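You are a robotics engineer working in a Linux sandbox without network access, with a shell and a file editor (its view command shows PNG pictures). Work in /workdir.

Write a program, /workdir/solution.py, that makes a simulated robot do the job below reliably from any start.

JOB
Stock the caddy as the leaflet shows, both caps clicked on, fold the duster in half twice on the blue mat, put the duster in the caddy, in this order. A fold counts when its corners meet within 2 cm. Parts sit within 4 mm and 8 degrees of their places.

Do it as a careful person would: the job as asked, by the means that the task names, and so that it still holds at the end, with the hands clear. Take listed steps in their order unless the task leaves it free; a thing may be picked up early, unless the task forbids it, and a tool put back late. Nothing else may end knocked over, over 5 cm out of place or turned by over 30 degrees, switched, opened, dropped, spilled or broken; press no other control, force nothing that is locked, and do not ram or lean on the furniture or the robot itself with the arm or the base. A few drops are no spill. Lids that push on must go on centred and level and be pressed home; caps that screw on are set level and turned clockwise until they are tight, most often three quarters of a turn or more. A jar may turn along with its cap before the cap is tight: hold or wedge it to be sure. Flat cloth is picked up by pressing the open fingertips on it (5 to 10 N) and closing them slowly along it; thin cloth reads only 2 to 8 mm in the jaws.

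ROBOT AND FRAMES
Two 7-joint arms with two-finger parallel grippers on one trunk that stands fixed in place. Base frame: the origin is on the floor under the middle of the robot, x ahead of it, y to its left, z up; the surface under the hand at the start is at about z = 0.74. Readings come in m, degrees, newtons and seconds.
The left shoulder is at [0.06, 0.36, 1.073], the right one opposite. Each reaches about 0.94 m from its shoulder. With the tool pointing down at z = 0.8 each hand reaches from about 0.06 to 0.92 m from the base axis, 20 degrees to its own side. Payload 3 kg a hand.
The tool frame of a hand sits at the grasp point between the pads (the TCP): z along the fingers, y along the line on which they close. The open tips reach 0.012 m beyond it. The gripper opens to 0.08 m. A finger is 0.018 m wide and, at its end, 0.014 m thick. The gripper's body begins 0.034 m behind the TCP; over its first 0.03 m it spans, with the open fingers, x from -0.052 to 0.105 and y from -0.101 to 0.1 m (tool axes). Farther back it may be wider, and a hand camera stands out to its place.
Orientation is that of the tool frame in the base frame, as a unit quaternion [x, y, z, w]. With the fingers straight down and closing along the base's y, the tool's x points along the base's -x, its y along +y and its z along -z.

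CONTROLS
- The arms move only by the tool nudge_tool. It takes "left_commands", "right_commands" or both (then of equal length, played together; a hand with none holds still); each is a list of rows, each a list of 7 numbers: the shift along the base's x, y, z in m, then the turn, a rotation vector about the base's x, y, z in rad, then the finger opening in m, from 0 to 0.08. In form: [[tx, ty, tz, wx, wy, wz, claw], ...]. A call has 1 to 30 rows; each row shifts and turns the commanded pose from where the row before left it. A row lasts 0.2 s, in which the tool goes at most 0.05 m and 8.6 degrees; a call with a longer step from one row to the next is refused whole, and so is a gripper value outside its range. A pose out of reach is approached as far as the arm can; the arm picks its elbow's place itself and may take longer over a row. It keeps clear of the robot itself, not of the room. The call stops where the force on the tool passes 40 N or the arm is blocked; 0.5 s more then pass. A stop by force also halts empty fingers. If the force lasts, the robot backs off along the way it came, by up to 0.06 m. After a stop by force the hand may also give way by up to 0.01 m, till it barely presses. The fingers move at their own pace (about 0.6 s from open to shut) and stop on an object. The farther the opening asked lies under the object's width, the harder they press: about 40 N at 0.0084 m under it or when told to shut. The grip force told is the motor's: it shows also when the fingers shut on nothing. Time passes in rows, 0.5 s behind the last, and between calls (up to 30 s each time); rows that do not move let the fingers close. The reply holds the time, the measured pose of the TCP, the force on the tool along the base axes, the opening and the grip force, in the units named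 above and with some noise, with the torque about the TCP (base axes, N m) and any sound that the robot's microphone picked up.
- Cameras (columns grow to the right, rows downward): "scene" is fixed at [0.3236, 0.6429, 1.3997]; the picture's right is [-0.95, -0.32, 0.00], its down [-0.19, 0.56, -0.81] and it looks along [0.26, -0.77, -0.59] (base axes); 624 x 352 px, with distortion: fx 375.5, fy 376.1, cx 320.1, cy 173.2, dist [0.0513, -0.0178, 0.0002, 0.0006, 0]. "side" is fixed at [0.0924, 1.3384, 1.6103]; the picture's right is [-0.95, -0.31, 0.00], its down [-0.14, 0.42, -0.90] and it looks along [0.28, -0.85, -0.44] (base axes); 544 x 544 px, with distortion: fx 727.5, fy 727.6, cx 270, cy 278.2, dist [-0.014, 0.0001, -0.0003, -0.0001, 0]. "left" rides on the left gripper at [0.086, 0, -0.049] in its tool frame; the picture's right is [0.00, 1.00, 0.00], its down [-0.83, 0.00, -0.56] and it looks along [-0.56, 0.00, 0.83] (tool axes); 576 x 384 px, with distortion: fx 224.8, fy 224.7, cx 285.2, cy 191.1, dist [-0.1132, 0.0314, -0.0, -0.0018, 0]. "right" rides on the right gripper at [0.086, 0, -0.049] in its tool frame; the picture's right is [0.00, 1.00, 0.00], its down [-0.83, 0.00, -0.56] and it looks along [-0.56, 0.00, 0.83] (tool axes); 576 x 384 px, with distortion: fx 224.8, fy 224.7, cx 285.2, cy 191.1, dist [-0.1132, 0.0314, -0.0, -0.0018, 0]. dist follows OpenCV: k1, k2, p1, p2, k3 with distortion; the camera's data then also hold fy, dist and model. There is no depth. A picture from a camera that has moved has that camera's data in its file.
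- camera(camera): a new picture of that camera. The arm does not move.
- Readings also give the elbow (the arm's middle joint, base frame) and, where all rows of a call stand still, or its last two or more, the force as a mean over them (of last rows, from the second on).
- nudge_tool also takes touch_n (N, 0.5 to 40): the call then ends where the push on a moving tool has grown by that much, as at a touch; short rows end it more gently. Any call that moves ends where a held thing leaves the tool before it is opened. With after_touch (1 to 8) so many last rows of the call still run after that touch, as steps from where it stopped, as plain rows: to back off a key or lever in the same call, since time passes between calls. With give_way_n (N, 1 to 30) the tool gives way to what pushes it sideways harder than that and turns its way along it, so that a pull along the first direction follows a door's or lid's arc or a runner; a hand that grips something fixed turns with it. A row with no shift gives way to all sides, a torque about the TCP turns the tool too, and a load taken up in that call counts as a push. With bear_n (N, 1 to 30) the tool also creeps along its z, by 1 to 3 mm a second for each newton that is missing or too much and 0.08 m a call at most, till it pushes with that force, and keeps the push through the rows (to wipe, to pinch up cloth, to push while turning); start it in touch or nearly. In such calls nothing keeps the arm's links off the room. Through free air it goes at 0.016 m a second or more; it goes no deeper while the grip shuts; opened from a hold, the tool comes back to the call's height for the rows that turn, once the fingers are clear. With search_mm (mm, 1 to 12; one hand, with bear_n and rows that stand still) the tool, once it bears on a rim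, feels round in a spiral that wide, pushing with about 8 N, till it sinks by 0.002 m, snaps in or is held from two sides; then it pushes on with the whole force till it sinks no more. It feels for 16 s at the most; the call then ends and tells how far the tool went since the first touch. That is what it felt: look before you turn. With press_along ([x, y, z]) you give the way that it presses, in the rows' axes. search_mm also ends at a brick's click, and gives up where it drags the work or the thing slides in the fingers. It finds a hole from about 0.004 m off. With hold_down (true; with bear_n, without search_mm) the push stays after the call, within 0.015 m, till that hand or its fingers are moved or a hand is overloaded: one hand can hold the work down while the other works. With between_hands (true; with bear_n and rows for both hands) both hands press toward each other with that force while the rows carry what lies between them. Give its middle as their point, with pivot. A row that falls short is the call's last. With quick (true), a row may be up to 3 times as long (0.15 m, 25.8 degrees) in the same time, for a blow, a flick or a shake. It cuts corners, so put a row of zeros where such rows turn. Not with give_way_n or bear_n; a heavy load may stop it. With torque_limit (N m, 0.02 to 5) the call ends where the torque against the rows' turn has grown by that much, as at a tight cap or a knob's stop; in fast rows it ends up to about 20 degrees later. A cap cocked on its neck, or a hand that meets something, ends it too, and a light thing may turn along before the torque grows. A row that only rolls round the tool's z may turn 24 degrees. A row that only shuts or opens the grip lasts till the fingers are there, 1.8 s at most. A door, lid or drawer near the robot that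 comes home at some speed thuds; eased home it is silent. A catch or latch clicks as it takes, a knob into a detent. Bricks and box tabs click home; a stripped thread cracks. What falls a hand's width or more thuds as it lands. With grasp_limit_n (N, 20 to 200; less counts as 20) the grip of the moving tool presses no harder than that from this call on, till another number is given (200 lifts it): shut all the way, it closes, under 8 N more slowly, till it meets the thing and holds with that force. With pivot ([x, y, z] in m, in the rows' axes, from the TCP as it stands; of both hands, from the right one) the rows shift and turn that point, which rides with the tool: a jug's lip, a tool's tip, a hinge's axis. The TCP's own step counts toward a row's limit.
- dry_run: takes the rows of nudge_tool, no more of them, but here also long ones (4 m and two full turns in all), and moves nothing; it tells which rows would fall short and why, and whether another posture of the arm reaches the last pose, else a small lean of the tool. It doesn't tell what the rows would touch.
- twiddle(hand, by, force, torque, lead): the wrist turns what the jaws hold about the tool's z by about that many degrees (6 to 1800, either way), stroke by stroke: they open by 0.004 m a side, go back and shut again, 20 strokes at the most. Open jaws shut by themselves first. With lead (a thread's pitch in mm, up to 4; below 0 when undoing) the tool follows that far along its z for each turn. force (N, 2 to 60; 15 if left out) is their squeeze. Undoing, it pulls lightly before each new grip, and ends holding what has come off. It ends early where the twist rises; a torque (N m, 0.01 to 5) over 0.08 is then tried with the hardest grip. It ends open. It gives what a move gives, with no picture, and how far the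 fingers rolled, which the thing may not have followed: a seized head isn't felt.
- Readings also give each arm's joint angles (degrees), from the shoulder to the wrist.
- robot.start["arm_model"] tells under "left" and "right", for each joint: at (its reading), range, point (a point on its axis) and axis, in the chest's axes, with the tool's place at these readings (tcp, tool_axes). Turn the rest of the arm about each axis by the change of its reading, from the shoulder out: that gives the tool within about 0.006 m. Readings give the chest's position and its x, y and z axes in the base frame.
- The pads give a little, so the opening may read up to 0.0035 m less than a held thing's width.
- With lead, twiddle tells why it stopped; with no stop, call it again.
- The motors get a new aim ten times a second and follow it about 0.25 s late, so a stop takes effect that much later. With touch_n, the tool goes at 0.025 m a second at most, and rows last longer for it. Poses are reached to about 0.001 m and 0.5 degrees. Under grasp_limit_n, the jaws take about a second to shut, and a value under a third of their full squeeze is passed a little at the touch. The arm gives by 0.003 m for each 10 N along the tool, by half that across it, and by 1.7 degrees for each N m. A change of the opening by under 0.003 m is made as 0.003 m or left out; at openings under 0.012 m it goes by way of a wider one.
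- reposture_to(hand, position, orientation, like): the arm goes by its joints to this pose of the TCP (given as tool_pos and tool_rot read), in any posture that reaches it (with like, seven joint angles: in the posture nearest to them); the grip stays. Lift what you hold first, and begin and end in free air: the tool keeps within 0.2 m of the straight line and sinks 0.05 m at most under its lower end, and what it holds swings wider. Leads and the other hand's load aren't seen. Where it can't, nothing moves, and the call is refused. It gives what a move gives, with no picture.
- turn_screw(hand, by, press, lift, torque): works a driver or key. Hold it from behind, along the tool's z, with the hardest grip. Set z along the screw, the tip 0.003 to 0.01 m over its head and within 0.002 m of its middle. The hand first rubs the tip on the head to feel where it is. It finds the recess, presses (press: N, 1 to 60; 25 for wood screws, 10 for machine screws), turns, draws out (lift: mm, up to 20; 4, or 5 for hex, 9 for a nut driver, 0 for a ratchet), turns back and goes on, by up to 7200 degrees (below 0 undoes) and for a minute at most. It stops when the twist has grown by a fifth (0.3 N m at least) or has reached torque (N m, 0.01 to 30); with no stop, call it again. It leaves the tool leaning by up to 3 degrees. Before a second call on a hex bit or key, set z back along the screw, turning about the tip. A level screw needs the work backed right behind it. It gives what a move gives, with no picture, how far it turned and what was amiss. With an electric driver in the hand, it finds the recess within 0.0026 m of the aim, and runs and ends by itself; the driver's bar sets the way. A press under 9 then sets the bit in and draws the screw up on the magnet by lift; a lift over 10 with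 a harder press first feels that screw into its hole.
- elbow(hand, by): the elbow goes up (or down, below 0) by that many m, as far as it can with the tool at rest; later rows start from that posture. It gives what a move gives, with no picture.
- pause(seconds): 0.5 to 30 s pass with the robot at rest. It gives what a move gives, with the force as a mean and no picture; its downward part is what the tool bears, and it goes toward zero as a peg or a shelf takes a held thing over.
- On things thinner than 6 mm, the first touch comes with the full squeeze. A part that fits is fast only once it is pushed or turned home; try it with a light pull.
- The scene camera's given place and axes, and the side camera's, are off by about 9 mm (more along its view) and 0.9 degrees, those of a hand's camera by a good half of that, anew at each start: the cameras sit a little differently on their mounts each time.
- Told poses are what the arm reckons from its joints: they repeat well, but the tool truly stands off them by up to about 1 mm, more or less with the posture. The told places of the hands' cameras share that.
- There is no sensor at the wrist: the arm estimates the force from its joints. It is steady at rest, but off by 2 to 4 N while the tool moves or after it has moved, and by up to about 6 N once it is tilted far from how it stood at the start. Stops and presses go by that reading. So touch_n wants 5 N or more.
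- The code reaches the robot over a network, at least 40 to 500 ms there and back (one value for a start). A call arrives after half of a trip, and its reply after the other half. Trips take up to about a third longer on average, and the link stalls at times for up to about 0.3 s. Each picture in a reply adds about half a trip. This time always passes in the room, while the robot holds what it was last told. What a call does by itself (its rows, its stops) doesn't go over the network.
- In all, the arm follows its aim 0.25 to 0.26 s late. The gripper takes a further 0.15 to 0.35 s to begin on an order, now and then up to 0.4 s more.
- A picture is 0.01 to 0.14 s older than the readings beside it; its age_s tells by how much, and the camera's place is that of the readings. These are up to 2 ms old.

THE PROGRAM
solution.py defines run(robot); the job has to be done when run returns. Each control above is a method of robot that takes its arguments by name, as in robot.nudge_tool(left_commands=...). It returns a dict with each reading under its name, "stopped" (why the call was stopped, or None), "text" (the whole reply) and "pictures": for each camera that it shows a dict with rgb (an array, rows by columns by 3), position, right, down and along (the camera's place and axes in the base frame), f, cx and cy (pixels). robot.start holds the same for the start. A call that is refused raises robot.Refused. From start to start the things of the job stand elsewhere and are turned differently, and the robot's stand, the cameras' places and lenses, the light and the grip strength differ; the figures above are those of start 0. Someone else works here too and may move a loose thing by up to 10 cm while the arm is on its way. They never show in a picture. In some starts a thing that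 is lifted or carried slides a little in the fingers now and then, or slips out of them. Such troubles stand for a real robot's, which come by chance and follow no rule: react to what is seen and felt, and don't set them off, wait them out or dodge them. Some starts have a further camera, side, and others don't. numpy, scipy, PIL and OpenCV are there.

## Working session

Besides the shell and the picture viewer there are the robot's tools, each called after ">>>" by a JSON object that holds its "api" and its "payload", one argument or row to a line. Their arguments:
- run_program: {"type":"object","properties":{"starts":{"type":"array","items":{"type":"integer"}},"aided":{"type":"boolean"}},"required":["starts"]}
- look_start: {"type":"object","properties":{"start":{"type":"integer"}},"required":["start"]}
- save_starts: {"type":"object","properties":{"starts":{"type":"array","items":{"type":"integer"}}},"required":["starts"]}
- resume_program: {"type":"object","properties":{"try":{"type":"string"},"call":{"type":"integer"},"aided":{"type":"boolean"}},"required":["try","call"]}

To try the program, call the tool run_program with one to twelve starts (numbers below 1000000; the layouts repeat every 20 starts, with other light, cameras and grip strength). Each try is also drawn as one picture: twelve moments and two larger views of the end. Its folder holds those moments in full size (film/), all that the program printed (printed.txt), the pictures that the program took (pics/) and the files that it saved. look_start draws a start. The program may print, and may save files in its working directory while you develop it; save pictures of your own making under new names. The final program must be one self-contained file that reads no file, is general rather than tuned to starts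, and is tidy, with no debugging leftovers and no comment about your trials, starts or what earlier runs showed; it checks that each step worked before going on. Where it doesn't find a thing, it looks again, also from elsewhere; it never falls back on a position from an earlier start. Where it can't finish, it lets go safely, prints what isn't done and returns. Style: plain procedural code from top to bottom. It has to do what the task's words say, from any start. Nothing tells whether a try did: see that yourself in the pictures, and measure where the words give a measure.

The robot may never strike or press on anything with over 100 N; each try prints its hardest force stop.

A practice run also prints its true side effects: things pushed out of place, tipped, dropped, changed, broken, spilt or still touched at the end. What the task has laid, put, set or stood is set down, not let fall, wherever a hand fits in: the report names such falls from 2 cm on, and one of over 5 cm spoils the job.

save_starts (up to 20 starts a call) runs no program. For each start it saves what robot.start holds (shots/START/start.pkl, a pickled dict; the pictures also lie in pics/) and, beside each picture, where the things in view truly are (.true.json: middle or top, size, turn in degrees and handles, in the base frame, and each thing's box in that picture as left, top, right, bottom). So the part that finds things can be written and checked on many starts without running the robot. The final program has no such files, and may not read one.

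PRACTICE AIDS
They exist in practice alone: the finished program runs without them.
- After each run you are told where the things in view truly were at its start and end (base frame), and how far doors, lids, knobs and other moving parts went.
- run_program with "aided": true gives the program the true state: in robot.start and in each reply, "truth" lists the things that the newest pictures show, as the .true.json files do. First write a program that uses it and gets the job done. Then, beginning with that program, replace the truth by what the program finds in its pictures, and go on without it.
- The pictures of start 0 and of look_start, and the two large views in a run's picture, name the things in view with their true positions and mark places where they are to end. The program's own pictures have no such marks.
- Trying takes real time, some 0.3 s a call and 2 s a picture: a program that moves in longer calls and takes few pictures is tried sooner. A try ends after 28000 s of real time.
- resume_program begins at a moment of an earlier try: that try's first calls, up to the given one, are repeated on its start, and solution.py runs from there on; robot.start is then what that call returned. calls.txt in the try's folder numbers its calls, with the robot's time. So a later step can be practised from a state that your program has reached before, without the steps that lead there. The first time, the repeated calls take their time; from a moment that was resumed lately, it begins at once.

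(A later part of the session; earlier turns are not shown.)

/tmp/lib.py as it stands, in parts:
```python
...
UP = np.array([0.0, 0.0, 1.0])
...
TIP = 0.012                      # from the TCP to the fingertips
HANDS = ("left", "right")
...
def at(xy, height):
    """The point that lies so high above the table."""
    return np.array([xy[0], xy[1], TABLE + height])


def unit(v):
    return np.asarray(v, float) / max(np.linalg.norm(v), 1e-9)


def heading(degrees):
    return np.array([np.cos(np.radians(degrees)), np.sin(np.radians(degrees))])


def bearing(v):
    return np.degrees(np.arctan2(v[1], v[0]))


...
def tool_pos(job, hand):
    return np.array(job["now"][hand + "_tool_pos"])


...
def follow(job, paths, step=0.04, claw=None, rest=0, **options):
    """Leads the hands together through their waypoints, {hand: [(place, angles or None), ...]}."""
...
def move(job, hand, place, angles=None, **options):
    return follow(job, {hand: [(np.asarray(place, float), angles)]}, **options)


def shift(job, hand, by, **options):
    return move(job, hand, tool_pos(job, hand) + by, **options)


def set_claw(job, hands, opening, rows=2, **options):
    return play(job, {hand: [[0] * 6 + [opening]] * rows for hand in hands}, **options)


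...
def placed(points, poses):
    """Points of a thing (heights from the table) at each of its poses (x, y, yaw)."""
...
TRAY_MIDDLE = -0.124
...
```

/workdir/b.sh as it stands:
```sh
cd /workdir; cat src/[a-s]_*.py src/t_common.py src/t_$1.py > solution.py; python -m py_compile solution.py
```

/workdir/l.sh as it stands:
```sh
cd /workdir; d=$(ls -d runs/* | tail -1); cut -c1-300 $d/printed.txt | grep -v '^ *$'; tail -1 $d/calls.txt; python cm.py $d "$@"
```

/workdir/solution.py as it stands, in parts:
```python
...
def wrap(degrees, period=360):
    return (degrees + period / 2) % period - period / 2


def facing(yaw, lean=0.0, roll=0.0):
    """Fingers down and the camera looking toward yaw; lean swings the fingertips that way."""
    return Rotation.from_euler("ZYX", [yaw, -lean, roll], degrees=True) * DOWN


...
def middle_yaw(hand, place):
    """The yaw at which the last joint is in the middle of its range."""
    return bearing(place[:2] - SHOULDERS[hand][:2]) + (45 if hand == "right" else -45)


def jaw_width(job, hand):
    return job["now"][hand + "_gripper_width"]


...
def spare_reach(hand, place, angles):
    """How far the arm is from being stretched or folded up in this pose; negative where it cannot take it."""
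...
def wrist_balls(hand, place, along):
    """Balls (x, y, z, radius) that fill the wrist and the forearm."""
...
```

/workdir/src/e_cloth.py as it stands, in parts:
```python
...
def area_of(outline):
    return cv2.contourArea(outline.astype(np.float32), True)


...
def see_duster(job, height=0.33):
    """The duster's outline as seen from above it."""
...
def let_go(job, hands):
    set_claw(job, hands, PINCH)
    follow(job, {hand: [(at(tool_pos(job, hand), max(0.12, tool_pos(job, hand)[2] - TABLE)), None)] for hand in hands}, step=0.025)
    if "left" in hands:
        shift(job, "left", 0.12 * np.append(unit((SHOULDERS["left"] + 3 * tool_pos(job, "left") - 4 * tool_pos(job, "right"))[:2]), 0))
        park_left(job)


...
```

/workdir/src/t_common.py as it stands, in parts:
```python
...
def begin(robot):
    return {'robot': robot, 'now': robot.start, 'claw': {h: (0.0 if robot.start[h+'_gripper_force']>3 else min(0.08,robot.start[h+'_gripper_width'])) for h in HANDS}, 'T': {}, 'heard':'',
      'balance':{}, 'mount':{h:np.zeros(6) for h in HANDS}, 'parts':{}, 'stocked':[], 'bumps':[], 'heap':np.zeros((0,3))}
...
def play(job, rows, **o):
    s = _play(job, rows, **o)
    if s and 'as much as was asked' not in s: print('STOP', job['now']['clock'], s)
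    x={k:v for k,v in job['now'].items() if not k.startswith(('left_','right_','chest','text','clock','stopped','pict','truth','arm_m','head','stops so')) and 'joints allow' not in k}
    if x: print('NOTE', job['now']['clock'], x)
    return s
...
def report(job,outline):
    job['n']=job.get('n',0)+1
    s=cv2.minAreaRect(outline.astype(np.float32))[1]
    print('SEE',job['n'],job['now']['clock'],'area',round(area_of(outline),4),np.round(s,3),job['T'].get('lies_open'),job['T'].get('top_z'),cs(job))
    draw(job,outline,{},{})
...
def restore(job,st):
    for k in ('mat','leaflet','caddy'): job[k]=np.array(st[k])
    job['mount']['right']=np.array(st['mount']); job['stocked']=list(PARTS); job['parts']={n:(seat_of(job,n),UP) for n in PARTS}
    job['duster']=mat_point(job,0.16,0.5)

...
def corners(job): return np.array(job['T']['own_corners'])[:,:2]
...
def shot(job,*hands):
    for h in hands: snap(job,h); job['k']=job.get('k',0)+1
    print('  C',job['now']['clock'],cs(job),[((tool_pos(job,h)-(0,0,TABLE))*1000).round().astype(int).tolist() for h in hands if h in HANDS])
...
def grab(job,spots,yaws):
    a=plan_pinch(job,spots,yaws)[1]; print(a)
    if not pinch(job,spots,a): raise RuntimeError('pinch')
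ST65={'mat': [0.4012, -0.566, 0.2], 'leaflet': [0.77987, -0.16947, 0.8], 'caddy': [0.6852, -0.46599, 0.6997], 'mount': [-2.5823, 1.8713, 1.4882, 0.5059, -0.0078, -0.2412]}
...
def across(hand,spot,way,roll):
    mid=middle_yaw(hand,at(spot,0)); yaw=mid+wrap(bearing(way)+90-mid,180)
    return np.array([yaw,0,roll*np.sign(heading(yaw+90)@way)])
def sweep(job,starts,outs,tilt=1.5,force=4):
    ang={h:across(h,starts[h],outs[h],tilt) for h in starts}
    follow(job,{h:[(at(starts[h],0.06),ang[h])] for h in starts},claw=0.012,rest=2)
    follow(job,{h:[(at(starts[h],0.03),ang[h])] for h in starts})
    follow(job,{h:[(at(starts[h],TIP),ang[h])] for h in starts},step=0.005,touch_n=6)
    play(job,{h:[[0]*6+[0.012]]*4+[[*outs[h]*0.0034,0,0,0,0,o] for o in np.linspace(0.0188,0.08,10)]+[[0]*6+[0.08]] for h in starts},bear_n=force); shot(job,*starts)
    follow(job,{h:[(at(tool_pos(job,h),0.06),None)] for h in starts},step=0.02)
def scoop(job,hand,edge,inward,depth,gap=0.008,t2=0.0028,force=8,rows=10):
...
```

```bash
cd /workdir && cat cm.py | head -40 && cat >> src/t_common.py <<'EOF'
def quad_of(outline):
    box=cv2.boxPoints(cv2.minAreaRect(outline.astype(np.float32))).astype(float)
    box=box[::int(np.sign(area_of(box)))]
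    box=np.roll(box,-np.argmin(box.sum(1)),axis=0)   # near right, far right, far left, near left
    lines=[]
    for a,b in zip(box,np.roll(box,-1,axis=0)):
        way=unit(b-a); share=(outline-a)@way/np.linalg.norm(b-a)
        side=outline[(np.abs(share-0.5)<0.36)&(np.abs((outline-a)@heading(bearing(way)+90))<0.04)]
        vx,vy,x,y=cv2.fitLine(1000*side.astype(np.float32),cv2.DIST_HUBER,0,0.01,0.01).ravel()
        lines.append((-vy,vx,(vx*y-vy*x)/1000))
    lines=np.array(lines,float)
    return np.array([np.linalg.solve(lines[[i-1,i],:2],lines[[i-1,i],2]) for i in range(4)])
def seeq(job):
    o=see_duster(job); report(job,o); Q=quad_of(o); C=corners(job)
    print(' Q',(Q*1000).round().astype(int).tolist(),(np.linalg.norm(Q-np.roll(Q,-1,0),axis=1)*1000).round(),'gaps',[int(1000*np.linalg.norm(C[i]-C[k])) for i in range(4) for k in range(i) if np.linalg.norm(C[i]-C[k])<.1])
    return Q
EOF
cat > src/t_fold.py <<'EOF'

def run(robot):
    job = begin(robot); restore(job,ST65)
    job['duster']=np.array([0.563,-0.069])
    try:
        Q=seeq(job)
        u,v=unit(Q[0]-Q[1]+Q[3]-Q[2]),unit(Q[1]-Q[2])
        spots={'left':Q[2]+0.025*u+0.02*v,'right':Q[1]+0.025*u-0.02*v}
        goals={'left':Q[3]-0.056*u+0.02*v,'right':Q[0]-0.056*u-0.02*v}
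        grab(job,spots,{'left':-90,'right':90})
        follow(job,{h:[(at(spots[h]+k*(goals[h]-spots[h]),z),None) for k,z in ((.25,.075),(.55,.11),(.82,.075),(1,.03))] for h in HANDS},step=0.02); shot(job,'right')
        set_claw(job,HANDS,0.03); follow(job,{h:[(at(goals[h],0.06),None)] for h in HANDS}); shot(job,'right')
        sweep(job,{h:goals[h]-0.04*u for h in HANDS},dict.fromkeys(HANDS,u))
        let_go(job,HANDS)
        Q=seeq(job); print({k:v for k,v in job['T'].items() if k not in('own_corners',)})
        edge=(Q[2]+Q[3])/2; other=(Q[0]+Q[1])/2; w=unit(other-edge)
        scoop(job,'right',edge,w,0.045)
        s=tool_pos(job,'right')[:2]; g=other-0.06*w
        follow(job,{'right':[(at(s+k*(g-s),z),None) for k,z in ((.25,.085),(.55,.11),(.82,.075),(1,.035))]},step=0.02); shot(job,'right','scene')
        set_claw(job,['right'],0.03); shift(job,'right',0.04*UP); shot(job,'right')
        seeq(job)
    except RuntimeError as e: print('FAILED',e)
    print(' '*2500)
EOF
sh b.sh fold
```

```text
# cm.py rundir [first last] : crops of hand pics (around the fingertips) + scene crops + see pics -> v/a.png
import sys,glob,cv2,numpy as np,os
d=sys.argv[1]; ims=[]
fs=sorted(f for f in glob.glob(d+'/pics/*.png') if not os.path.basename(f).startswith('000'))
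nc=sum(l.split()[-1]=='camera' for l in open(d+'/calls.txt')); pick=[int(a) for a in sys.argv[2:]]
for i,f in enumerate(fs):
    if pick and i not in pick: continue
    import json; J=json.load(open(f[:-4]+'.json'))
    if not pick and J['along'][2]<-0.97 and J['position'][2]>0.95: continue
    im=cv2.imread(f)
    if 'scene' in f: im=im[:,100:540]
    elif 'side' not in f: im=cv2.rotate(im,cv2.ROTATE_180)[0:240,140:440]
    im=cv2.resize(np.clip(im*1.35,0,255).astype(np.uint8),(320,256),interpolation=cv2.INTER_CUBIC); cv2.putText(im,os.path.basename(f)[:9],(2,12),0,.45,(0,0,255)); ims.append(im)
for f in sorted(glob.glob(d+'/see*.png'))[1:]: ims.append(cv2.imread(f)[32:288])
while len(ims)%5: ims.append(ims[0]*0)
cv2.imwrite('v/a.png',np.vstack([np.hstack(ims[i:i+5]) for i in range(0,len(ims),5)]))
```

>>> {"api": "resume_program", "payload": {
  "try": "020_start65",
  "call": 220,
  "aided": true
}}

```text
start 65: the program ran to its end; ended at 667 s after 42 calls; force stops 0; side effects: none; picture: runs/025_start65/film.png
truly, at the start (base frame, m): screen spray middle [0.819, -0.482, 0.788], turned -98.0 degrees; swab tube middle [0.695, -0.198, 0.775], turned 139.0 degrees; dusting brush middle [0.663, -0.335, 0.777], turned 90.0 degrees; key cleaner middle [0.749, -0.282, 0.78], turned -85.0 degrees; spray cap middle [0.652, -0.29, 0.753], turned -135.0 degrees; tube cap middle [0.475, -0.269, 0.748], turned -12.0 degrees; duster middle [0.547, -0.052, 0.767], its own corners [[0.5, -0.048, 0.742], [0.496, -0.127, 0.741], [0.484, -0.119, 0.741], [0.578, 0.054, 0.741]], 18% lying open; blue mat top [0.747, -0.207, 0.74], turned -90.0 degrees; caddy top [0.561, -0.468, 0.744], turned -89.0 degrees; caddy leaflet middle [0.876, -0.169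, 0.873], turned -90.0 degrees; keyboard middle [0.29, -0.758, 1.044], turned -180.0 degrees; postal box lid flap middle [0.602, 0.25, 0.741], turned to 0.0 degrees (shut 90.0, open 0.0); caddy middle [0.593, -0.468, 0.752], turned -89.0 degrees
truly, at the end (base frame, m): screen spray middle [0.685, -0.4, 0.792], turned -101.0 degrees; swab tube middle [0.686, -0.452, 0.779], turned 140.0 degrees; dusting brush middle [0.686, -0.499, 0.781], turned -29.0 degrees; key cleaner middle [0.686, -0.538, 0.784], turned -2.0 degrees; spray cap middle [0.685, -0.4, 0.831], turned -139.0 degrees; tube cap middle [0.686, -0.452, 0.815], turned -2.0 degrees; duster middle [0.512, -0.143, 0.746], its own corners [[0.454, -0.213, 0.745], [0.478, -0.193, 0.753], [0.448, -0.213, 0.741], [0.448, -0.184, 0.757]], 26% lying open; blue mat top [0.747, -0.207, 0.74], turned -90.0 degrees; caddy top [0.561, -0.468, 0.744], turned -89.0 degrees; postal box right lid wing middle [0.49, 0.344, 0.741], turned to 0.0 degrees (shut 90.0, open 0.0); postal box right back ear middle [0.48, 0.45, 0.741], turned to 0.0 degrees (shut 90.0, open 0.0); postal box lid middle [0.602, 0.347, 0.741], turned to 0.0 degrees (shut 90.0, open 0.0); postal box back wall middle [0.602, 0.449, 0.741], turned to -0.0 degrees (shut 90.0, open 0.0); postal box right side middle [0.48, 0.557, 0.741], turned to 0.0 degrees (shut 90.0, open 0.0); postal box lid flap middle [0.602, 0.25, 0.741], turned to 0.0 degrees (shut 90.0, open 0.0); postal box middle [0.602, 0.557, 0.741], turned -180.0 degrees
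truly, parts that move: postal box lid flap turns from 90 (shut) to 0 (open) degrees: 0 at the start, 0 to 0 on the way, 0 at the end; postal box right lid wing turns from 90 (shut) to 0 (open) degrees: 0 at the start, 0 to 0 on the way, 0 at the end; postal box right back ear turns from 90 (shut) to 0 (open) degrees: 0 at the start, 0 to 0 on the way, 0 at the end; postal box lid turns from 90 (shut) to 0 (open) degrees: 0 at the start, 0 to 0 on the way, 0 at the end; postal box back wall turns from 90 (shut) to 0 (open) degrees: -0 at the start, -0 to -0 on the way, -0 at the end; postal box right side turns from 90 (shut) to 0 (open) degrees: 0 at the start, 0 to 0 on the way, 0 at the end; postal box left lid wing turns from 90 (shut) to 0 (open) degrees: 0 at the start, 0 to 0 on the way, 0 at the end; postal box left back ear turns from 90 (shut) to 0 (open) degrees: 0 at the start, 0 to 0 on the way, 0 at the end
```

```bash
cd /workdir && sh l.sh
```

```text
SEE 1 575.4 area 0.0726 [0.272 0.276] 0.97 0.756 (708 68 1) (707 -204 1) (449 -212 5) (442 57 5)
 Q [[441, -207], [710, -206], [706, 69], [434, 62]] [268. 275. 271. 269.] gaps []
{'left': array([-90.,   0.]), 'right': array([90.,  0.])}
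  pinched 598.8 [(0.0024, 22.8), (0.0018, 23.0)]
  C 602.6 (500 62 6) (524 -186 4) (450 -214 3) (451 57 8) [[497, -187, 30]]
  C 605.9 (497 60 5) (524 -197 9) (450 -214 3) (451 57 8) [[498, -187, 59]]
  C 615.3 (443 56 3) (479 -191 11) (446 -214 1) (446 59 2) [[497, 43, 16], [504, -186, 16]]
SEE 2 633.7 area 0.0374 [0.14  0.281] 0.51 0.758 (446 54 18) (479 -194 16) (447 -214 1) (448 58 7)
 Q [[446, -214], [581, -214], [584, 65], [448, 61]] [134. 279. 136. 275.] gaps [37, 4]
{'name': 'duster', 'centre': [0.514, -0.076, 0.743], 'corners': [[0.582, -0.213, 0.741], [0.581, 0.065, 0.747], [0.448, 0.058, 0.747], [0.447, -0.214, 0.741]], 'top_z': 0.758, 'lies_open': 0.51}
  z 0.0144 0.0144 f 7.5 7.2 [0.3, -0.2, 0.28] w 0.003 0.003
  C 649.8 (468 33 85) (478 -190 16) (448 -213 2) (488 45 18) [[516, 20, 57]]
  C 653.6 (473 -127 57) (477 -190 16) (448 -213 2) (473 -118 22) [[514, -154, 35]]
  C 657.7 (454 -213 5) (478 -193 13) (448 -213 1) (448 -184 18) [[513, -154, 75]]
SEE 3 666.6 area 0.0192 [0.15 0.14] 0.26 0.767 (454 -213 5) (478 -193 13) (448 -213 1) (448 -184 17)
 Q [[446, -214], [581, -212], [582, -80], [442, -66]] [135. 133. 140. 149.] gaps [31, 6, 36, 29, 31, 28]
262 667.0 s camera
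```

View /workdir/v/a.png

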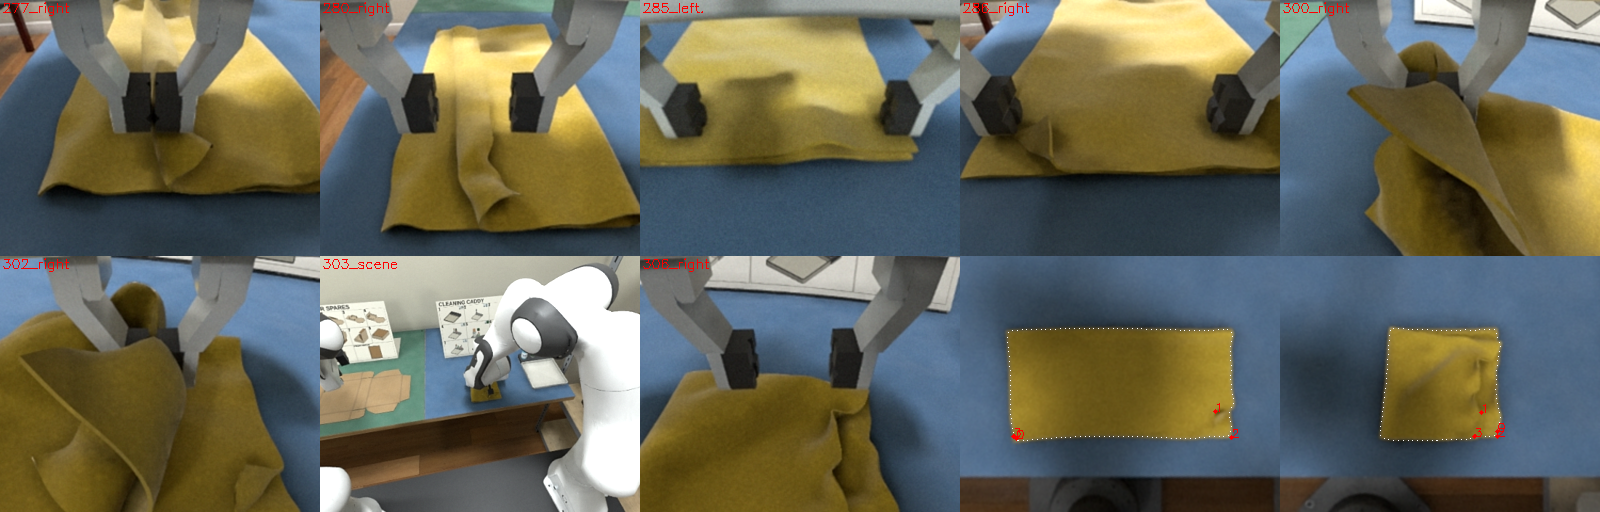

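```bash
cd /workdir && grep -n "63[34]\." runs/025_start65/calls.txt; cat > src/t_fold.py <<'EOF'

def run(robot):
    job = begin(robot); restore(job,ST65)
    job['duster']=np.array([0.514,-0.076])
    try:
        Q=seeq(job)
        u,v=unit(Q[0]-Q[1]+Q[3]-Q[2]),unit(Q[1]-Q[2])
        for c,d in ((Q[0],unit(u+v)),(Q[3],unit(u-v))):
            sweep(job,{'right':c-0.08*d},{'right':d})
        Q=seeq(job)
        edge=(Q[2]+Q[3])/2; other=(Q[0]+Q[1])/2; w=unit(other-edge)
        scoop(job,'right',edge,w,0.045)
        s=tool_pos(job,'right')[:2]; g=other-0.06*w
        follow(job,{'right':[(at(s+k*(g-s),z),None) for k,z in ((.25,.085),(.55,.11),(.82,.075),(1,.035))]},step=0.02); shot(job,'right')
        set_claw(job,['right'],0.03); shift(job,'right',0.04*UP)
        Q=seeq(job)
        for c in (Q[0]-0.012*u,(Q[0]+Q[1])/2,Q[1]+0.014*u):
            sweep(job,{'right':c-0.08*w},{'right':w})
        Q=seeq(job)
    except RuntimeError as e: print('FAILED',e)
    print(' '*2500)
EOF
sh b.sh fold
```

```text
246:246 633.7 s nudge_tool
247:247 634.1 s camera
```

>>> {"api": "resume_program", "payload": {
  "try": "025_start65",
  "call": 247,
  "aided": true
}}

```text
start 65: the program ran to its end; ended at 745 s after 50 calls; force stops 0; side effects: none; picture: runs/026_start65/film.png
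truly, at the start (base frame, m): screen spray middle [0.819, -0.482, 0.788], turned -98.0 degrees; swab tube middle [0.695, -0.198, 0.775], turned 139.0 degrees; dusting brush middle [0.663, -0.335, 0.777], turned 90.0 degrees; key cleaner middle [0.749, -0.282, 0.78], turned -85.0 degrees; spray cap middle [0.652, -0.29, 0.753], turned -135.0 degrees; tube cap middle [0.475, -0.269, 0.748], turned -12.0 degrees; duster middle [0.547, -0.052, 0.767], its own corners [[0.5, -0.048, 0.742], [0.496, -0.127, 0.741], [0.484, -0.119, 0.741], [0.578, 0.054, 0.741]], 18% lying open; blue mat top [0.747, -0.207, 0.74], turned -90.0 degrees; caddy top [0.561, -0.468, 0.744], turned -89.0 degrees; caddy leaflet middle [0.876, -0.169, 0.873], turned -90.0 degrees; keyboard middle [0.29, -0.758, 1.044], turned -180.0 degrees; postal box lid flap middle [0.602, 0.25, 0.741], turned to 0.0 degrees (shut 90.0, open 0.0); caddy middle [0.593, -0.468, 0.752], turned -89.0 degrees
truly, at the end (base frame, m): screen spray middle [0.685, -0.4, 0.792], turned -101.0 degrees; swab tube middle [0.686, -0.452, 0.779], turned 140.0 degrees; dusting brush middle [0.686, -0.499, 0.781], turned -29.0 degrees; key cleaner middle [0.686, -0.538, 0.784], turned -2.0 degrees; spray cap middle [0.685, -0.4, 0.831], turned -139.0 degrees; tube cap middle [0.686, -0.452, 0.815], turned -2.0 degrees; duster middle [0.511, -0.147, 0.745], its own corners [[0.446, -0.216, 0.743], [0.455, -0.216, 0.744], [0.445, -0.215, 0.741], [0.44, -0.193, 0.75]], 27% lying open; blue mat top [0.747, -0.207, 0.74], turned -90.0 degrees; caddy top [0.561, -0.468, 0.744], turned -89.0 degrees; postal box right lid wing middle [0.49, 0.344, 0.741], turned to 0.0 degrees (shut 90.0, open 0.0); postal box right back ear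 middle [0.48, 0.45, 0.741], turned to 0.0 degrees (shut 90.0, open 0.0); postal box lid middle [0.602, 0.347, 0.741], turned to 0.0 degrees (shut 90.0, open 0.0); postal box back wall middle [0.602, 0.449, 0.741], turned to -0.0 degrees (shut 90.0, open 0.0); postal box right side middle [0.48, 0.557, 0.741], turned to 0.0 degrees (shut 90.0, open 0.0); postal box lid flap middle [0.602, 0.25, 0.741], turned to 0.0 degrees (shut 90.0, open 0.0); postal box middle [0.602, 0.557, 0.741], turned -180.0 degrees
truly, parts that move: postal box lid flap turns from 90 (shut) to 0 (open) degrees: 0 at the start, 0 to 0 on the way, 0 at the end; postal box right lid wing turns from 90 (shut) to 0 (open) degrees: 0 at the start, 0 to 0 on the way, 0 at the end; postal box right back ear turns from 90 (shut) to 0 (open) degrees: 0 at the start, 0 to 0 on the way, 0 at the end; postal box lid turns from 90 (shut) to 0 (open) degrees: 0 at the start, 0 to 0 on the way, 0 at the end; postal box back wall turns from 90 (shut) to 0 (open) degrees: -0 at the start, -0 to -0 on the way, -0 at the end; postal box right side turns from 90 (shut) to 0 (open) degrees: 0 at the start, 0 to 0 on the way, 0 at the end; postal box left lid wing turns from 90 (shut) to 0 (open) degrees: 0 at the start, 0 to 0 on the way, 0 at the end; postal box left back ear turns from 90 (shut) to 0 (open) degrees: 0 at the start, 0 to 0 on the way, 0 at the end
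```

```bash
cd /workdir && sh l.sh
```

```text
SEE 1 636.2 area 0.0374 [0.138 0.282] 0.51 0.758 (446 54 18) (479 -194 16) (447 -214 1) (448 58 7)
 Q [[445, -215], [582, -213], [582, 66], [448, 61]] [136. 279. 134. 276.] gaps [37, 4]
  C 646.5 (447 54 18) (458 -217 9) (445 -215 1) (448 58 7) [[477, -182, 16]]
  C 659.0 (443 58 2) (458 -217 11) (446 -215 1) (446 61 1) [[481, 28, 16]]
SEE 2 667.2 area 0.0375 [0.139 0.282] 0.52 0.756 (446 56 16) (458 -217 11) (446 -215 1) (447 60 7)
 Q [[445, -218], [581, -213], [584, 63], [451, 61]] [136. 275. 133. 279.] gaps [12, 4]
  z 0.0142 0.0141 f 8.0 8.2 [0.34, -0.08, 0.23] w 0.0034 0.0034
  C 683.7 (465 26 90) (457 -212 12) (446 -212 1) (490 45 12) [[518, 19, 56]]
  C 687.5 (463 -142 64) (457 -212 12) (446 -212 1) (468 -120 20) [[514, -155, 35]]
SEE 3 699.2 area 0.0196 [0.152 0.142] 0.27 0.787 (447 -213 6) (456 -213 7) (445 -212 1) (446 -182 20)
 Q [[441, -217], [580, -206], [582, -79], [443, -61]] [140. 128. 141. 156.] gaps [9, 2, 11, 31, 32, 30]
  C 712.8 (447 -213 2) (456 -213 2) (445 -212 1) (444 -185 10) [[454, -169, 18]]
  C 723.1 (447 -216 3) (456 -216 4) (445 -215 1) (441 -185 10) [[511, -164, 17]]
  C 733.6 (446 -216 3) (455 -216 5) (445 -215 1) (440 -193 10) [[566, -160, 17]]
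SEE 4 744.1 area 0.0196 [0.146 0.147] 0.27 0.759 (446 -216 3) (455 -216 4) (445 -215 1) (440 -193 10)
 Q [[433, -220], [582, -213], [582, -80], [447, -70]] [149. 133. 135. 150.] gaps [9, 1, 10, 23, 27, 22]
297 744.5 s camera
```

View /workdir/v/a.png

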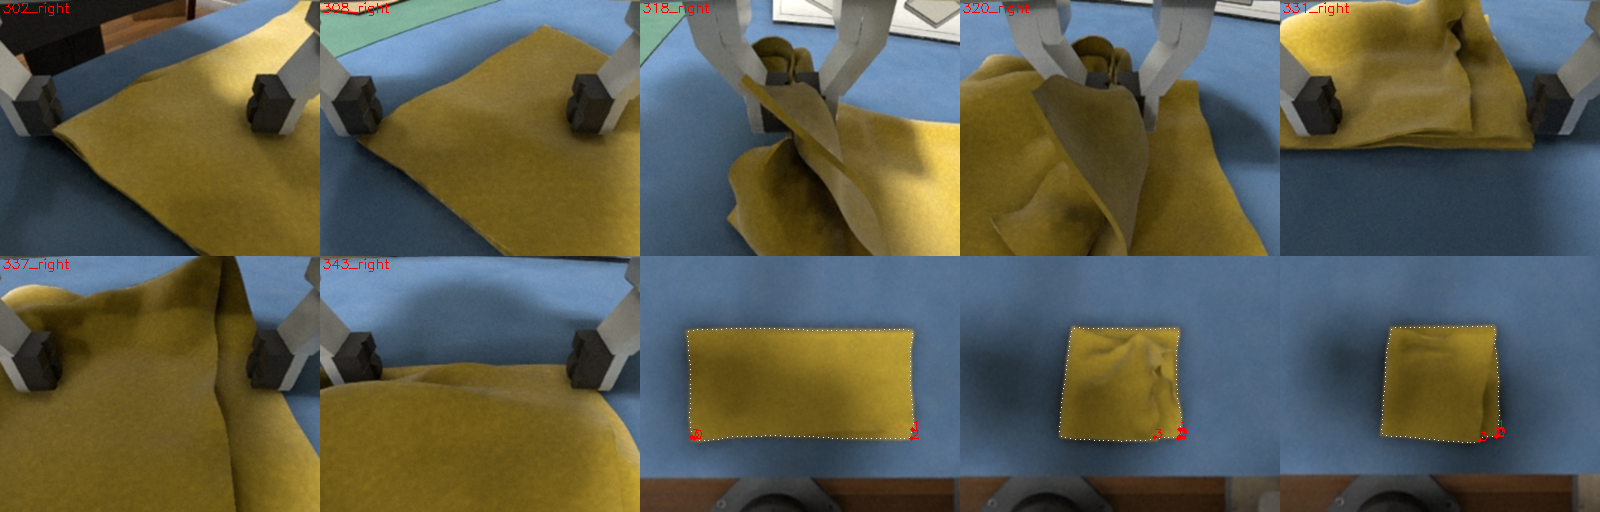

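```bash
cd /workdir && python - <<'EOF'
import cv2,numpy as np
ims=[]
for f in ('318','320'):
    im=cv2.rotate(cv2.imread(f'runs/026_start65/pics/{f}_right.png'),cv2.ROTATE_180)[0:384,110:470]
    ims.append(cv2.resize(np.clip(255*(im/255*1.5)**.8,0,255).astype(np.uint8),None,fx=1.7,fy=1.7,interpolation=cv2.INTER_CUBIC))
cv2.imwrite('v/a.png',np.hstack(ims))
EOF
```

```text
(no output)
```

View /workdir/v/a.png

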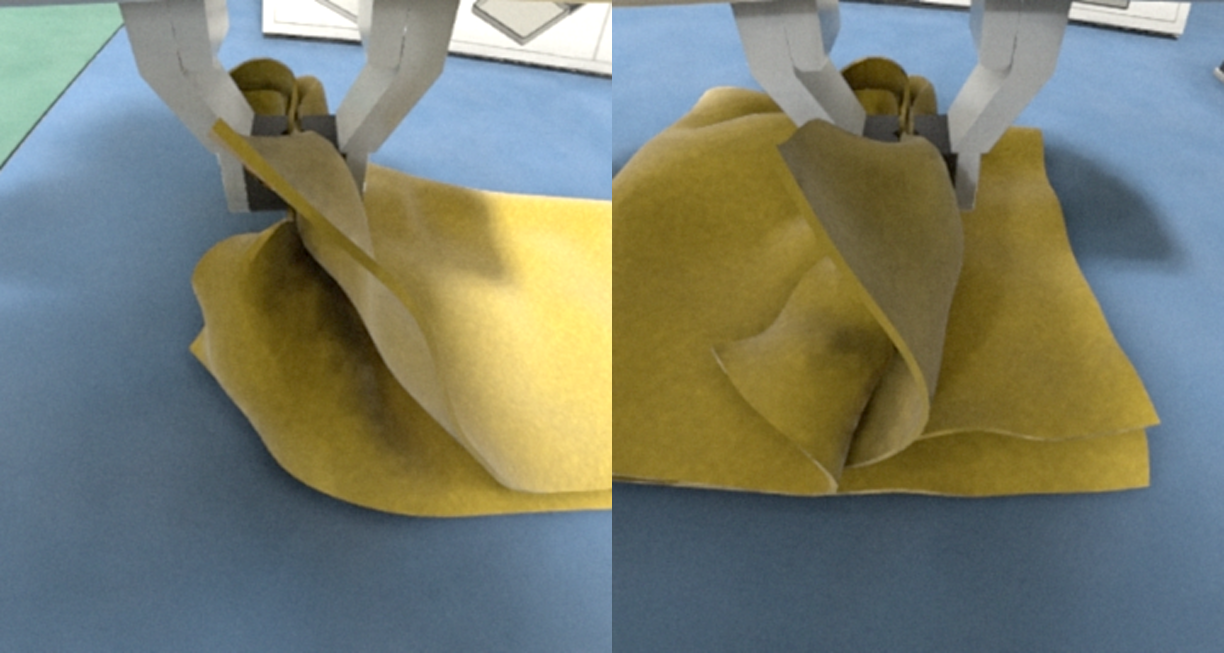

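```bash
cd /workdir && grep "66[78]\." runs/026_start65/calls.txt
cat >> src/t_common.py <<'EOF'
def drag(job,spot,by,force=4):
    ang=across('right',spot,unit(by),0)
    follow(job,{'right':[(at(spot,0.06),ang),(at(spot,0.035),ang)]},claw=0.012)
    move(job,'right',at(spot,TIP),step=0.005,touch_n=6)
    n=int(np.linalg.norm(by)/0.003)+1
    play(job,{'right':[[0]*6+[0.012]]*4+[[*by/n,0,0,0,0,0.012]]*n+[[0]*6+[0.012]]},bear_n=force); shot(job,'right')
    shift(job,'right',0.04*UP)
def carry(job,Q):
    edge=(Q[0]+Q[1])/2; w=unit(Q[2]+Q[3]-Q[0]-Q[1])
    scoop(job,'right',edge,w,0.05,t2=0.006)
    move(job,'right',at(tool_pos(job,'right'),0.14),step=0.02); shot(job,'right','scene')
    P=lambda y,z:(placed([(TRAY_MIDDLE,y,z)],job['caddy'])[0],(job['caddy'][2],0,0))
    follow(job,{'right':[P(0.12,0.14),P(0.11,0.112)]},step=0.02); shot(job,'right')
    follow(job,{'right':[P(0.075,0.108),P(0.035,0.07)]},step=0.01); shot(job,'right')
    follow(job,{'right':[P(-0.025,0.03)]},step=0.01); shot(job,'right')
    set_claw(job,['right'],0.04); shift(job,'right',0.05*UP)
    job['duster']=P(0,0)[0][:2]; seeq(job)
EOF
cat > src/t_fold.py <<'EOF'

def run(robot):
    job = begin(robot); restore(job,ST65)
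    job['duster']=np.array([0.514,-0.076])
    try:
        Q=seeq(job)
        u=unit(Q[0]-Q[1]+Q[3]-Q[2])
        edge=Q[0]-0.04*u; other=Q[3]-0.04*u; w=unit(other-edge)
        scoop(job,'right',edge,w,0.045)
        s=tool_pos(job,'right')[:2]; g=other-0.055*w
        follow(job,{'right':[(at(s+k*(g-s),z),None) for k,z in ((.25,.085),(.55,.11),(.82,.075),(1,.03))]},step=0.02); shot(job,'right')
        set_claw(job,['right'],0.03); shift(job,'right',0.04*UP)
        Q=seeq(job)
        for c in (Q[3]-0.012*u,(Q[2]+Q[3])/2,Q[2]+0.014*u):
            sweep(job,{'right':c-0.08*w},{'right':w})
        Q=seeq(job)
        carry(job,Q)
    except RuntimeError as e: print('FAILED',e)
    print(' '*2500)
EOF
sh b.sh fold
```

```text
262 667.2 s nudge_tool
263 667.6 s camera
```

>>> {"api": "resume_program", "payload": {
  "try": "026_start65",
  "call": 263,
  "aided": true
}}

```text
start 65: the program ran to its end; ended at 792 s after 56 calls; force stops 0; side effects: none; picture: runs/027_start65/film.png
truly, at the start (base frame, m): screen spray middle [0.819, -0.482, 0.788], turned -98.0 degrees; swab tube middle [0.695, -0.198, 0.775], turned 139.0 degrees; dusting brush middle [0.663, -0.335, 0.777], turned 90.0 degrees; key cleaner middle [0.749, -0.282, 0.78], turned -85.0 degrees; spray cap middle [0.652, -0.29, 0.753], turned -135.0 degrees; tube cap middle [0.475, -0.269, 0.748], turned -12.0 degrees; duster middle [0.547, -0.052, 0.767], its own corners [[0.5, -0.048, 0.742], [0.496, -0.127, 0.741], [0.484, -0.119, 0.741], [0.578, 0.054, 0.741]], 18% lying open; blue mat top [0.747, -0.207, 0.74], turned -90.0 degrees; caddy top [0.561, -0.468, 0.744], turned -89.0 degrees; caddy leaflet middle [0.876, -0.169, 0.873], turned -90.0 degrees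; keyboard middle [0.29, -0.758, 1.044], turned -180.0 degrees; postal box lid flap middle [0.602, 0.25, 0.741], turned to 0.0 degrees (shut 90.0, open 0.0); caddy middle [0.593, -0.468, 0.752], turned -89.0 degrees
truly, at the end (base frame, m): screen spray middle [0.685, -0.4, 0.792], turned -101.0 degrees; swab tube middle [0.686, -0.452, 0.779], turned 140.0 degrees; dusting brush middle [0.686, -0.499, 0.781], turned -29.0 degrees; key cleaner middle [0.686, -0.538, 0.784], turned -2.0 degrees; spray cap middle [0.685, -0.4, 0.831], turned -139.0 degrees; tube cap middle [0.686, -0.452, 0.815], turned -2.0 degrees; duster middle [0.556, -0.457, 0.753], its own corners [[0.485, -0.402, 0.752], [0.527, -0.39, 0.75], [0.487, -0.413, 0.75], [0.501, -0.385, 0.763]], 26% lying open; blue mat top [0.747, -0.207, 0.74], turned -90.0 degrees; caddy top [0.561, -0.468, 0.744], turned -89.0 degrees; postal box right lid wing middle [0.49, 0.344, 0.741], turned to 0.0 degrees (shut 90.0, open 0.0); postal box right back ear middle [0.48, 0.45, 0.741], turned to 0.0 degrees (shut 90.0, open 0.0); postal box lid middle [0.602, 0.347, 0.741], turned to 0.0 degrees (shut 90.0, open 0.0); caddy middle [0.593, -0.468, 0.752], turned -89.0 degrees; postal box back wall middle [0.602, 0.449, 0.741], turned to -0.0 degrees (shut 90.0, open 0.0); postal box right side middle [0.48, 0.557, 0.741], turned to 0.0 degrees (shut 90.0, open 0.0); postal box lid flap middle [0.602, 0.25, 0.741], turned to 0.0 degrees (shut 90.0, open 0.0)
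truly, parts that move: postal box lid flap turns from 90 (shut) to 0 (open) degrees: 0 at the start, 0 to 0 on the way, 0 at the end; postal box right lid wing turns from 90 (shut) to 0 (open) degrees: 0 at the start, 0 to 0 on the way, 0 at the end; postal box right back ear turns from 90 (shut) to 0 (open) degrees: 0 at the start, 0 to 0 on the way, 0 at the end; postal box lid turns from 90 (shut) to 0 (open) degrees: 0 at the start, 0 to 0 on the way, 0 at the end; postal box back wall turns from 90 (shut) to 0 (open) degrees: -0 at the start, -0 to -0 on the way, -0 at the end; postal box right side turns from 90 (shut) to 0 (open) degrees: 0 at the start, 0 to 0 on the way, 0 at the end; postal box left lid wing turns from 90 (shut) to 0 (open) degrees: 0 at the start, 0 to 0 on the way, 0 at the end
```

```bash
cd /workdir && sh l.sh
```

```text
SEE 1 669.5 area 0.0376 [0.139 0.282] 0.52 0.756 (446 56 16) (458 -217 11) (446 -215 1) (447 60 7)
 Q [[445, -218], [581, -212], [584, 63], [451, 62]] [136. 275. 133. 280.] gaps [12, 4]
  z 0.0139 0.0143 f 7.3 8.0 [-0.12, -0.09, 0.03] w 0.0036 0.0036
  C 686.7 (445 49 17) (468 -184 65) (459 -189 40) (447 58 6) [[487, -174, 57]]
  C 690.9 (445 49 17) (471 -1 38) (457 -2 8) (447 58 6) [[490, 8, 30]]
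SEE 2 702.8 area 0.0192 [0.141 0.144] 0.27 0.777 (442 50 12) (485 52 17) (451 39 19) (447 58 6)
 Q [[445, -83], [583, -79], [582, 60], [445, 59]] [138. 138. 136. 142.] gaps [43, 14, 36, 9, 38, 19]
  C 716.3 (442 50 10) (484 59 4) (450 44 10) (446 57 6) [[457, 14, 18]]
  C 727.0 (442 52 10) (477 80 3) (447 55 11) (447 59 7) [[514, 14, 18]]
  C 738.1 (443 52 10) (475 81 1) (447 55 11) (448 59 7) [[568, 12, 17]]
SEE 3 748.4 area 0.0192 [0.14  0.153] 0.26 0.767 (443 52 10) (475 80 1) (448 55 11) (448 59 7)
 Q [[445, -77], [585, -71], [581, 56], [444, 83]] [141. 126. 140. 160.] gaps [42, 5, 36, 8, 34, 3]
  z 0.0158 0.0197 f 8.0 13.7 [-0.33, -0.11, 0.01] w 0.0034 0.0034
  C 765.0 (440 53 11) (470 78 4) (448 50 9) (445 67 7) [[513, -25, 54]]
  C 767.5 (453 -5 25) (486 -11 7) (454 16 50) (459 -11 3) [[513, -25, 140]]
  C 773.2 (489 -360 4) (532 -345 3) (505 -315 20) (506 -340 8) [[559, -358, 112]]
  C 776.5 (487 -353 17) (532 -352 4) (488 -363 26) (505 -334 6) [[562, -432, 70]]
  C 779.5 (486 -403 14) (527 -390 10) (487 -414 10) (501 -385 24) [[561, -492, 30]]
SEE 4 791.1 area 0.0202 [0.142 0.152] 0.26 0.787 (485 -402 12) (527 -390 10) (487 -413 10) (501 -385 23)
 Q [[485, -533], [623, -526], [627, -382], [486, -380]] [138. 143. 141. 154.] gaps [43, 11, 46, 23, 26, 31]
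319 791.5 s camera
```

View /workdir/v/a.png

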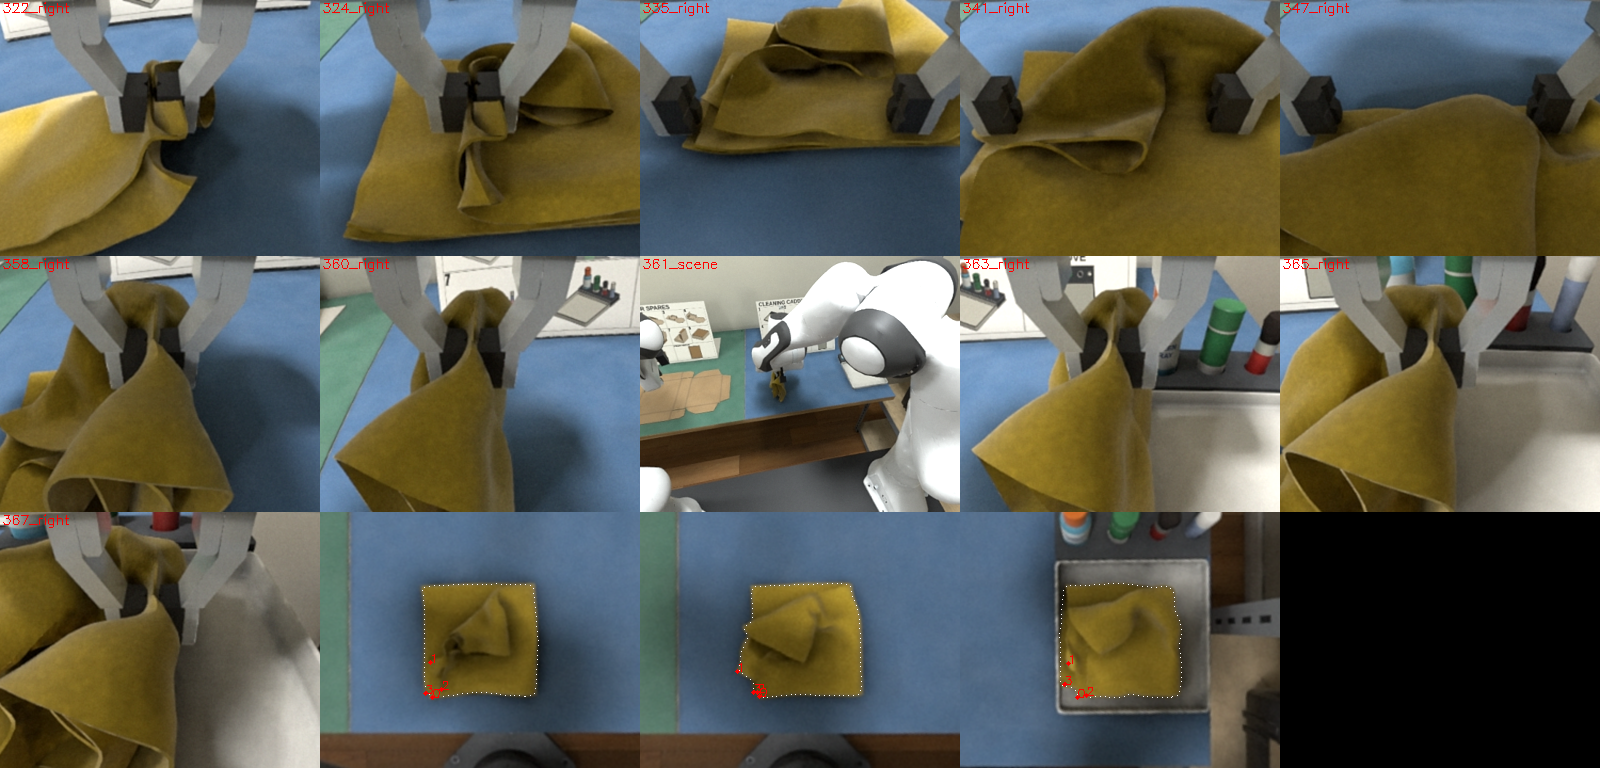

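```bash
cd /workdir
cat dev.py | head -20; python - <<'EOF'
exec(open('solution.py').read())
for x0 in (0.26,0.46,0.56):
  for y in (-0.2,-0.1,0,0.1):
    out=[]
    for far,near in (('left','right'),('right','left')):
        best=[]
        for lf,ln in ((0,0),(20,0),(0,20),(20,20)):
            pf,pn=at((x0+.108,y),TIP),at((x0,y),TIP)
            af=(middle_yaw(far,pf)+wrap(180-middle_yaw(far,pf)),lf); an=(0,ln)
            A=wrist_balls(far,pf,facing(*af).apply(UP)); B=wrist_balls(near,pn,facing(*an).apply(UP))
            g=(np.linalg.norm(A[:,None,:3]-B[None,:,:3],axis=2)-A[:,None,3]-B[None,:,3]).min()
            best.append('%4d%s'%(g*1000,'' if min(spare_reach(far,pf,af),spare_reach(near,pn,an))>0 else '!'))
        out.append(' '.join(best))
    print(x0,y,' | '.join(out))
EOF
```

```text
import json,cv2,numpy as np,glob
def load(f):
    f=f.replace('.png','')
    p=json.load(open(f+'.json'))
    for k in ('position','right','down','along','dist'): p[k]=np.array(p[k],float)
    p['rgb']=cv2.imread(f+'.png')[:,:,::-1].copy()
    return p
def K(p): return np.array([[p['f'],0,p['cx']],[0,p['fy'],p['cy']],[0,0,1]])
def proj(p,X):
    X=np.asarray(X,float); A=np.array([p['right'],p['down'],p['along']])
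    c=(X-p['position'])@A.T; x=c[...,0]/c[...,2]; y=c[...,1]/c[...,2]; r=x*x+y*y
    k1,k2,p1,p2,k3=p['dist']; g=1+k1*r+k2*r*r+k3*r**3
    return np.stack([p['f']*(x*g+2*p1*x*y+p2*(r+2*x*x))+p['cx'],p['fy']*(y*g+p1*(r+2*y*y)+2*p2*x*y)+p['cy']],-1)
def ortho(p,c,z,half,res):
    t=np.arange(-half,half,res)
    X=np.stack(np.broadcast_arrays(c[0]-t[:,None],c[1]-t[None,:],z),-1)
    uv=proj(p,X).astype(np.float32)
    return cv2.remap(p['rgb'],uv[...,0],uv[...,1],cv2.INTER_CUBIC)
def ray(p,uv):
    x=cv2.undistortPoints(np.array(uv,float).reshape(-1,1,2),K(p),p['dist']).reshape(2)
0.26 -0.2  -46!   -5!   -1!   64! |  -79  -13  -23   58
0.26 -0.1  -55  -11   -9   60 |  -80  -18  -24   54
0.26 0  -66  -16  -17   56 |  -66  -16  -17   56
0.26 0.1  -80  -18  -24   54 |  -55  -11   -9   60
0.46 -0.2  -69  -15!  -18   38! |  -69  -27  -15   40
0.46 -0.1  -78  -19  -23   34 |  -79  -33  -23   33
0.46 0  -84  -30  -25   32 |  -84  -30  -25   32
0.46 0.1  -79  -33  -23   33 |  -78  -19  -23   34
0.56 -0.2  -77!  -17!  -23!   24! |  -73  -44  -31   11
0.56 -0.1  -83  -32!  -25    9! |  -73  -55  -40   11
0.56 0  -83  -51  -37    7 |  -83  -51  -37    7
0.56 0.1  -73  -55  -40   11 |  -83  -32!  -25    9!
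```

```bash
cd /workdir && python - <<'EOF'
s=open('src/t_common.py').read()
s=s[:s.index('def carry(')]+'''def carry(job,Q,op=0.05,inset=0.011):
    edge=(Q[0]+Q[1])/2; w=heading(bearing(Q[1]-Q[0])+90); s=edge+inset*w; ang=(bearing(w),0,0)
    follow(job,{'right':[(at(s,0.08),ang),(at(s,0.04),ang)]},claw=op)
    move(job,'right',at(s,TIP),step=0.005,touch_n=6)
    play(job,{'right':[[0]*6+[op]]*4},bear_n=8)
    play(job,{'right':[[0]*6+[o] for o in np.linspace(op,0,10)]},bear_n=8,grasp_limit_n=200); shot(job,'right')
    move(job,'right',at(s,0.05),step=0.01,rest=2); shot(job,'right'); print('w',jaw_width(job,'right'))
    P=lambda y,z:(placed([(TRAY_MIDDLE-0.005,y,z)],job['caddy'])[0],(job['caddy'][2]+90,0,-8))
    follow(job,{'right':[P(0.13,0.06),P(0.03,0.06)]},step=0.01); shot(job,'right')
    follow(job,{'right':[P(-0.06,0.035)]},step=0.01); shot(job,'right')
    follow(job,{'right':[P(-0.06,0.022)]},step=0.01)
    set_claw(job,['right'],op); shift(job,'right',0.05*UP)
    job['duster']=P(0,0)[0][:2]; seeq(job)
'''
open('src/t_common.py','w').write(s)
EOF
cat > src/t_fold.py <<'EOF'

def run(robot):
    job = begin(robot); restore(job,ST65)
    job['duster']=np.array([0.514,-0.076])
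    try:
        Q=seeq(job)
        u=unit(Q[0]-Q[1]+Q[3]-Q[2])
        edge=Q[0]-0.068*u; other=Q[3]-0.068*u; w=unit(other-edge)
        scoop(job,'right',edge,w,0.045)
        s=tool_pos(job,'right')[:2]; g=other-0.05*w
        follow(job,{'right':[(at(s+k*(g-s),z),None) for k,z in ((.25,.085),(.55,.105),(.82,.075),(1,.035))]},step=0.02); shot(job,'right')
        set_claw(job,['right'],0.03); shift(job,'right',0.04*UP)
        Q=seeq(job)
        for c in ((Q[2]+Q[3])/2,Q[3]-0.012*u,Q[2]+0.014*u):
            sweep(job,{'right':c-0.08*w},{'right':w})
        Q=seeq(job)
        carry(job,Q)
    except RuntimeError as e: print('FAILED',e)
    print(' '*2500)
EOF
sh b.sh fold; python -c "
exec(open('solution.py').read()); print(facing(90,0,-8).apply(UP))"
```

```text
[ 1.39173101e-01 -1.38777878e-17 -9.90268069e-01]
```

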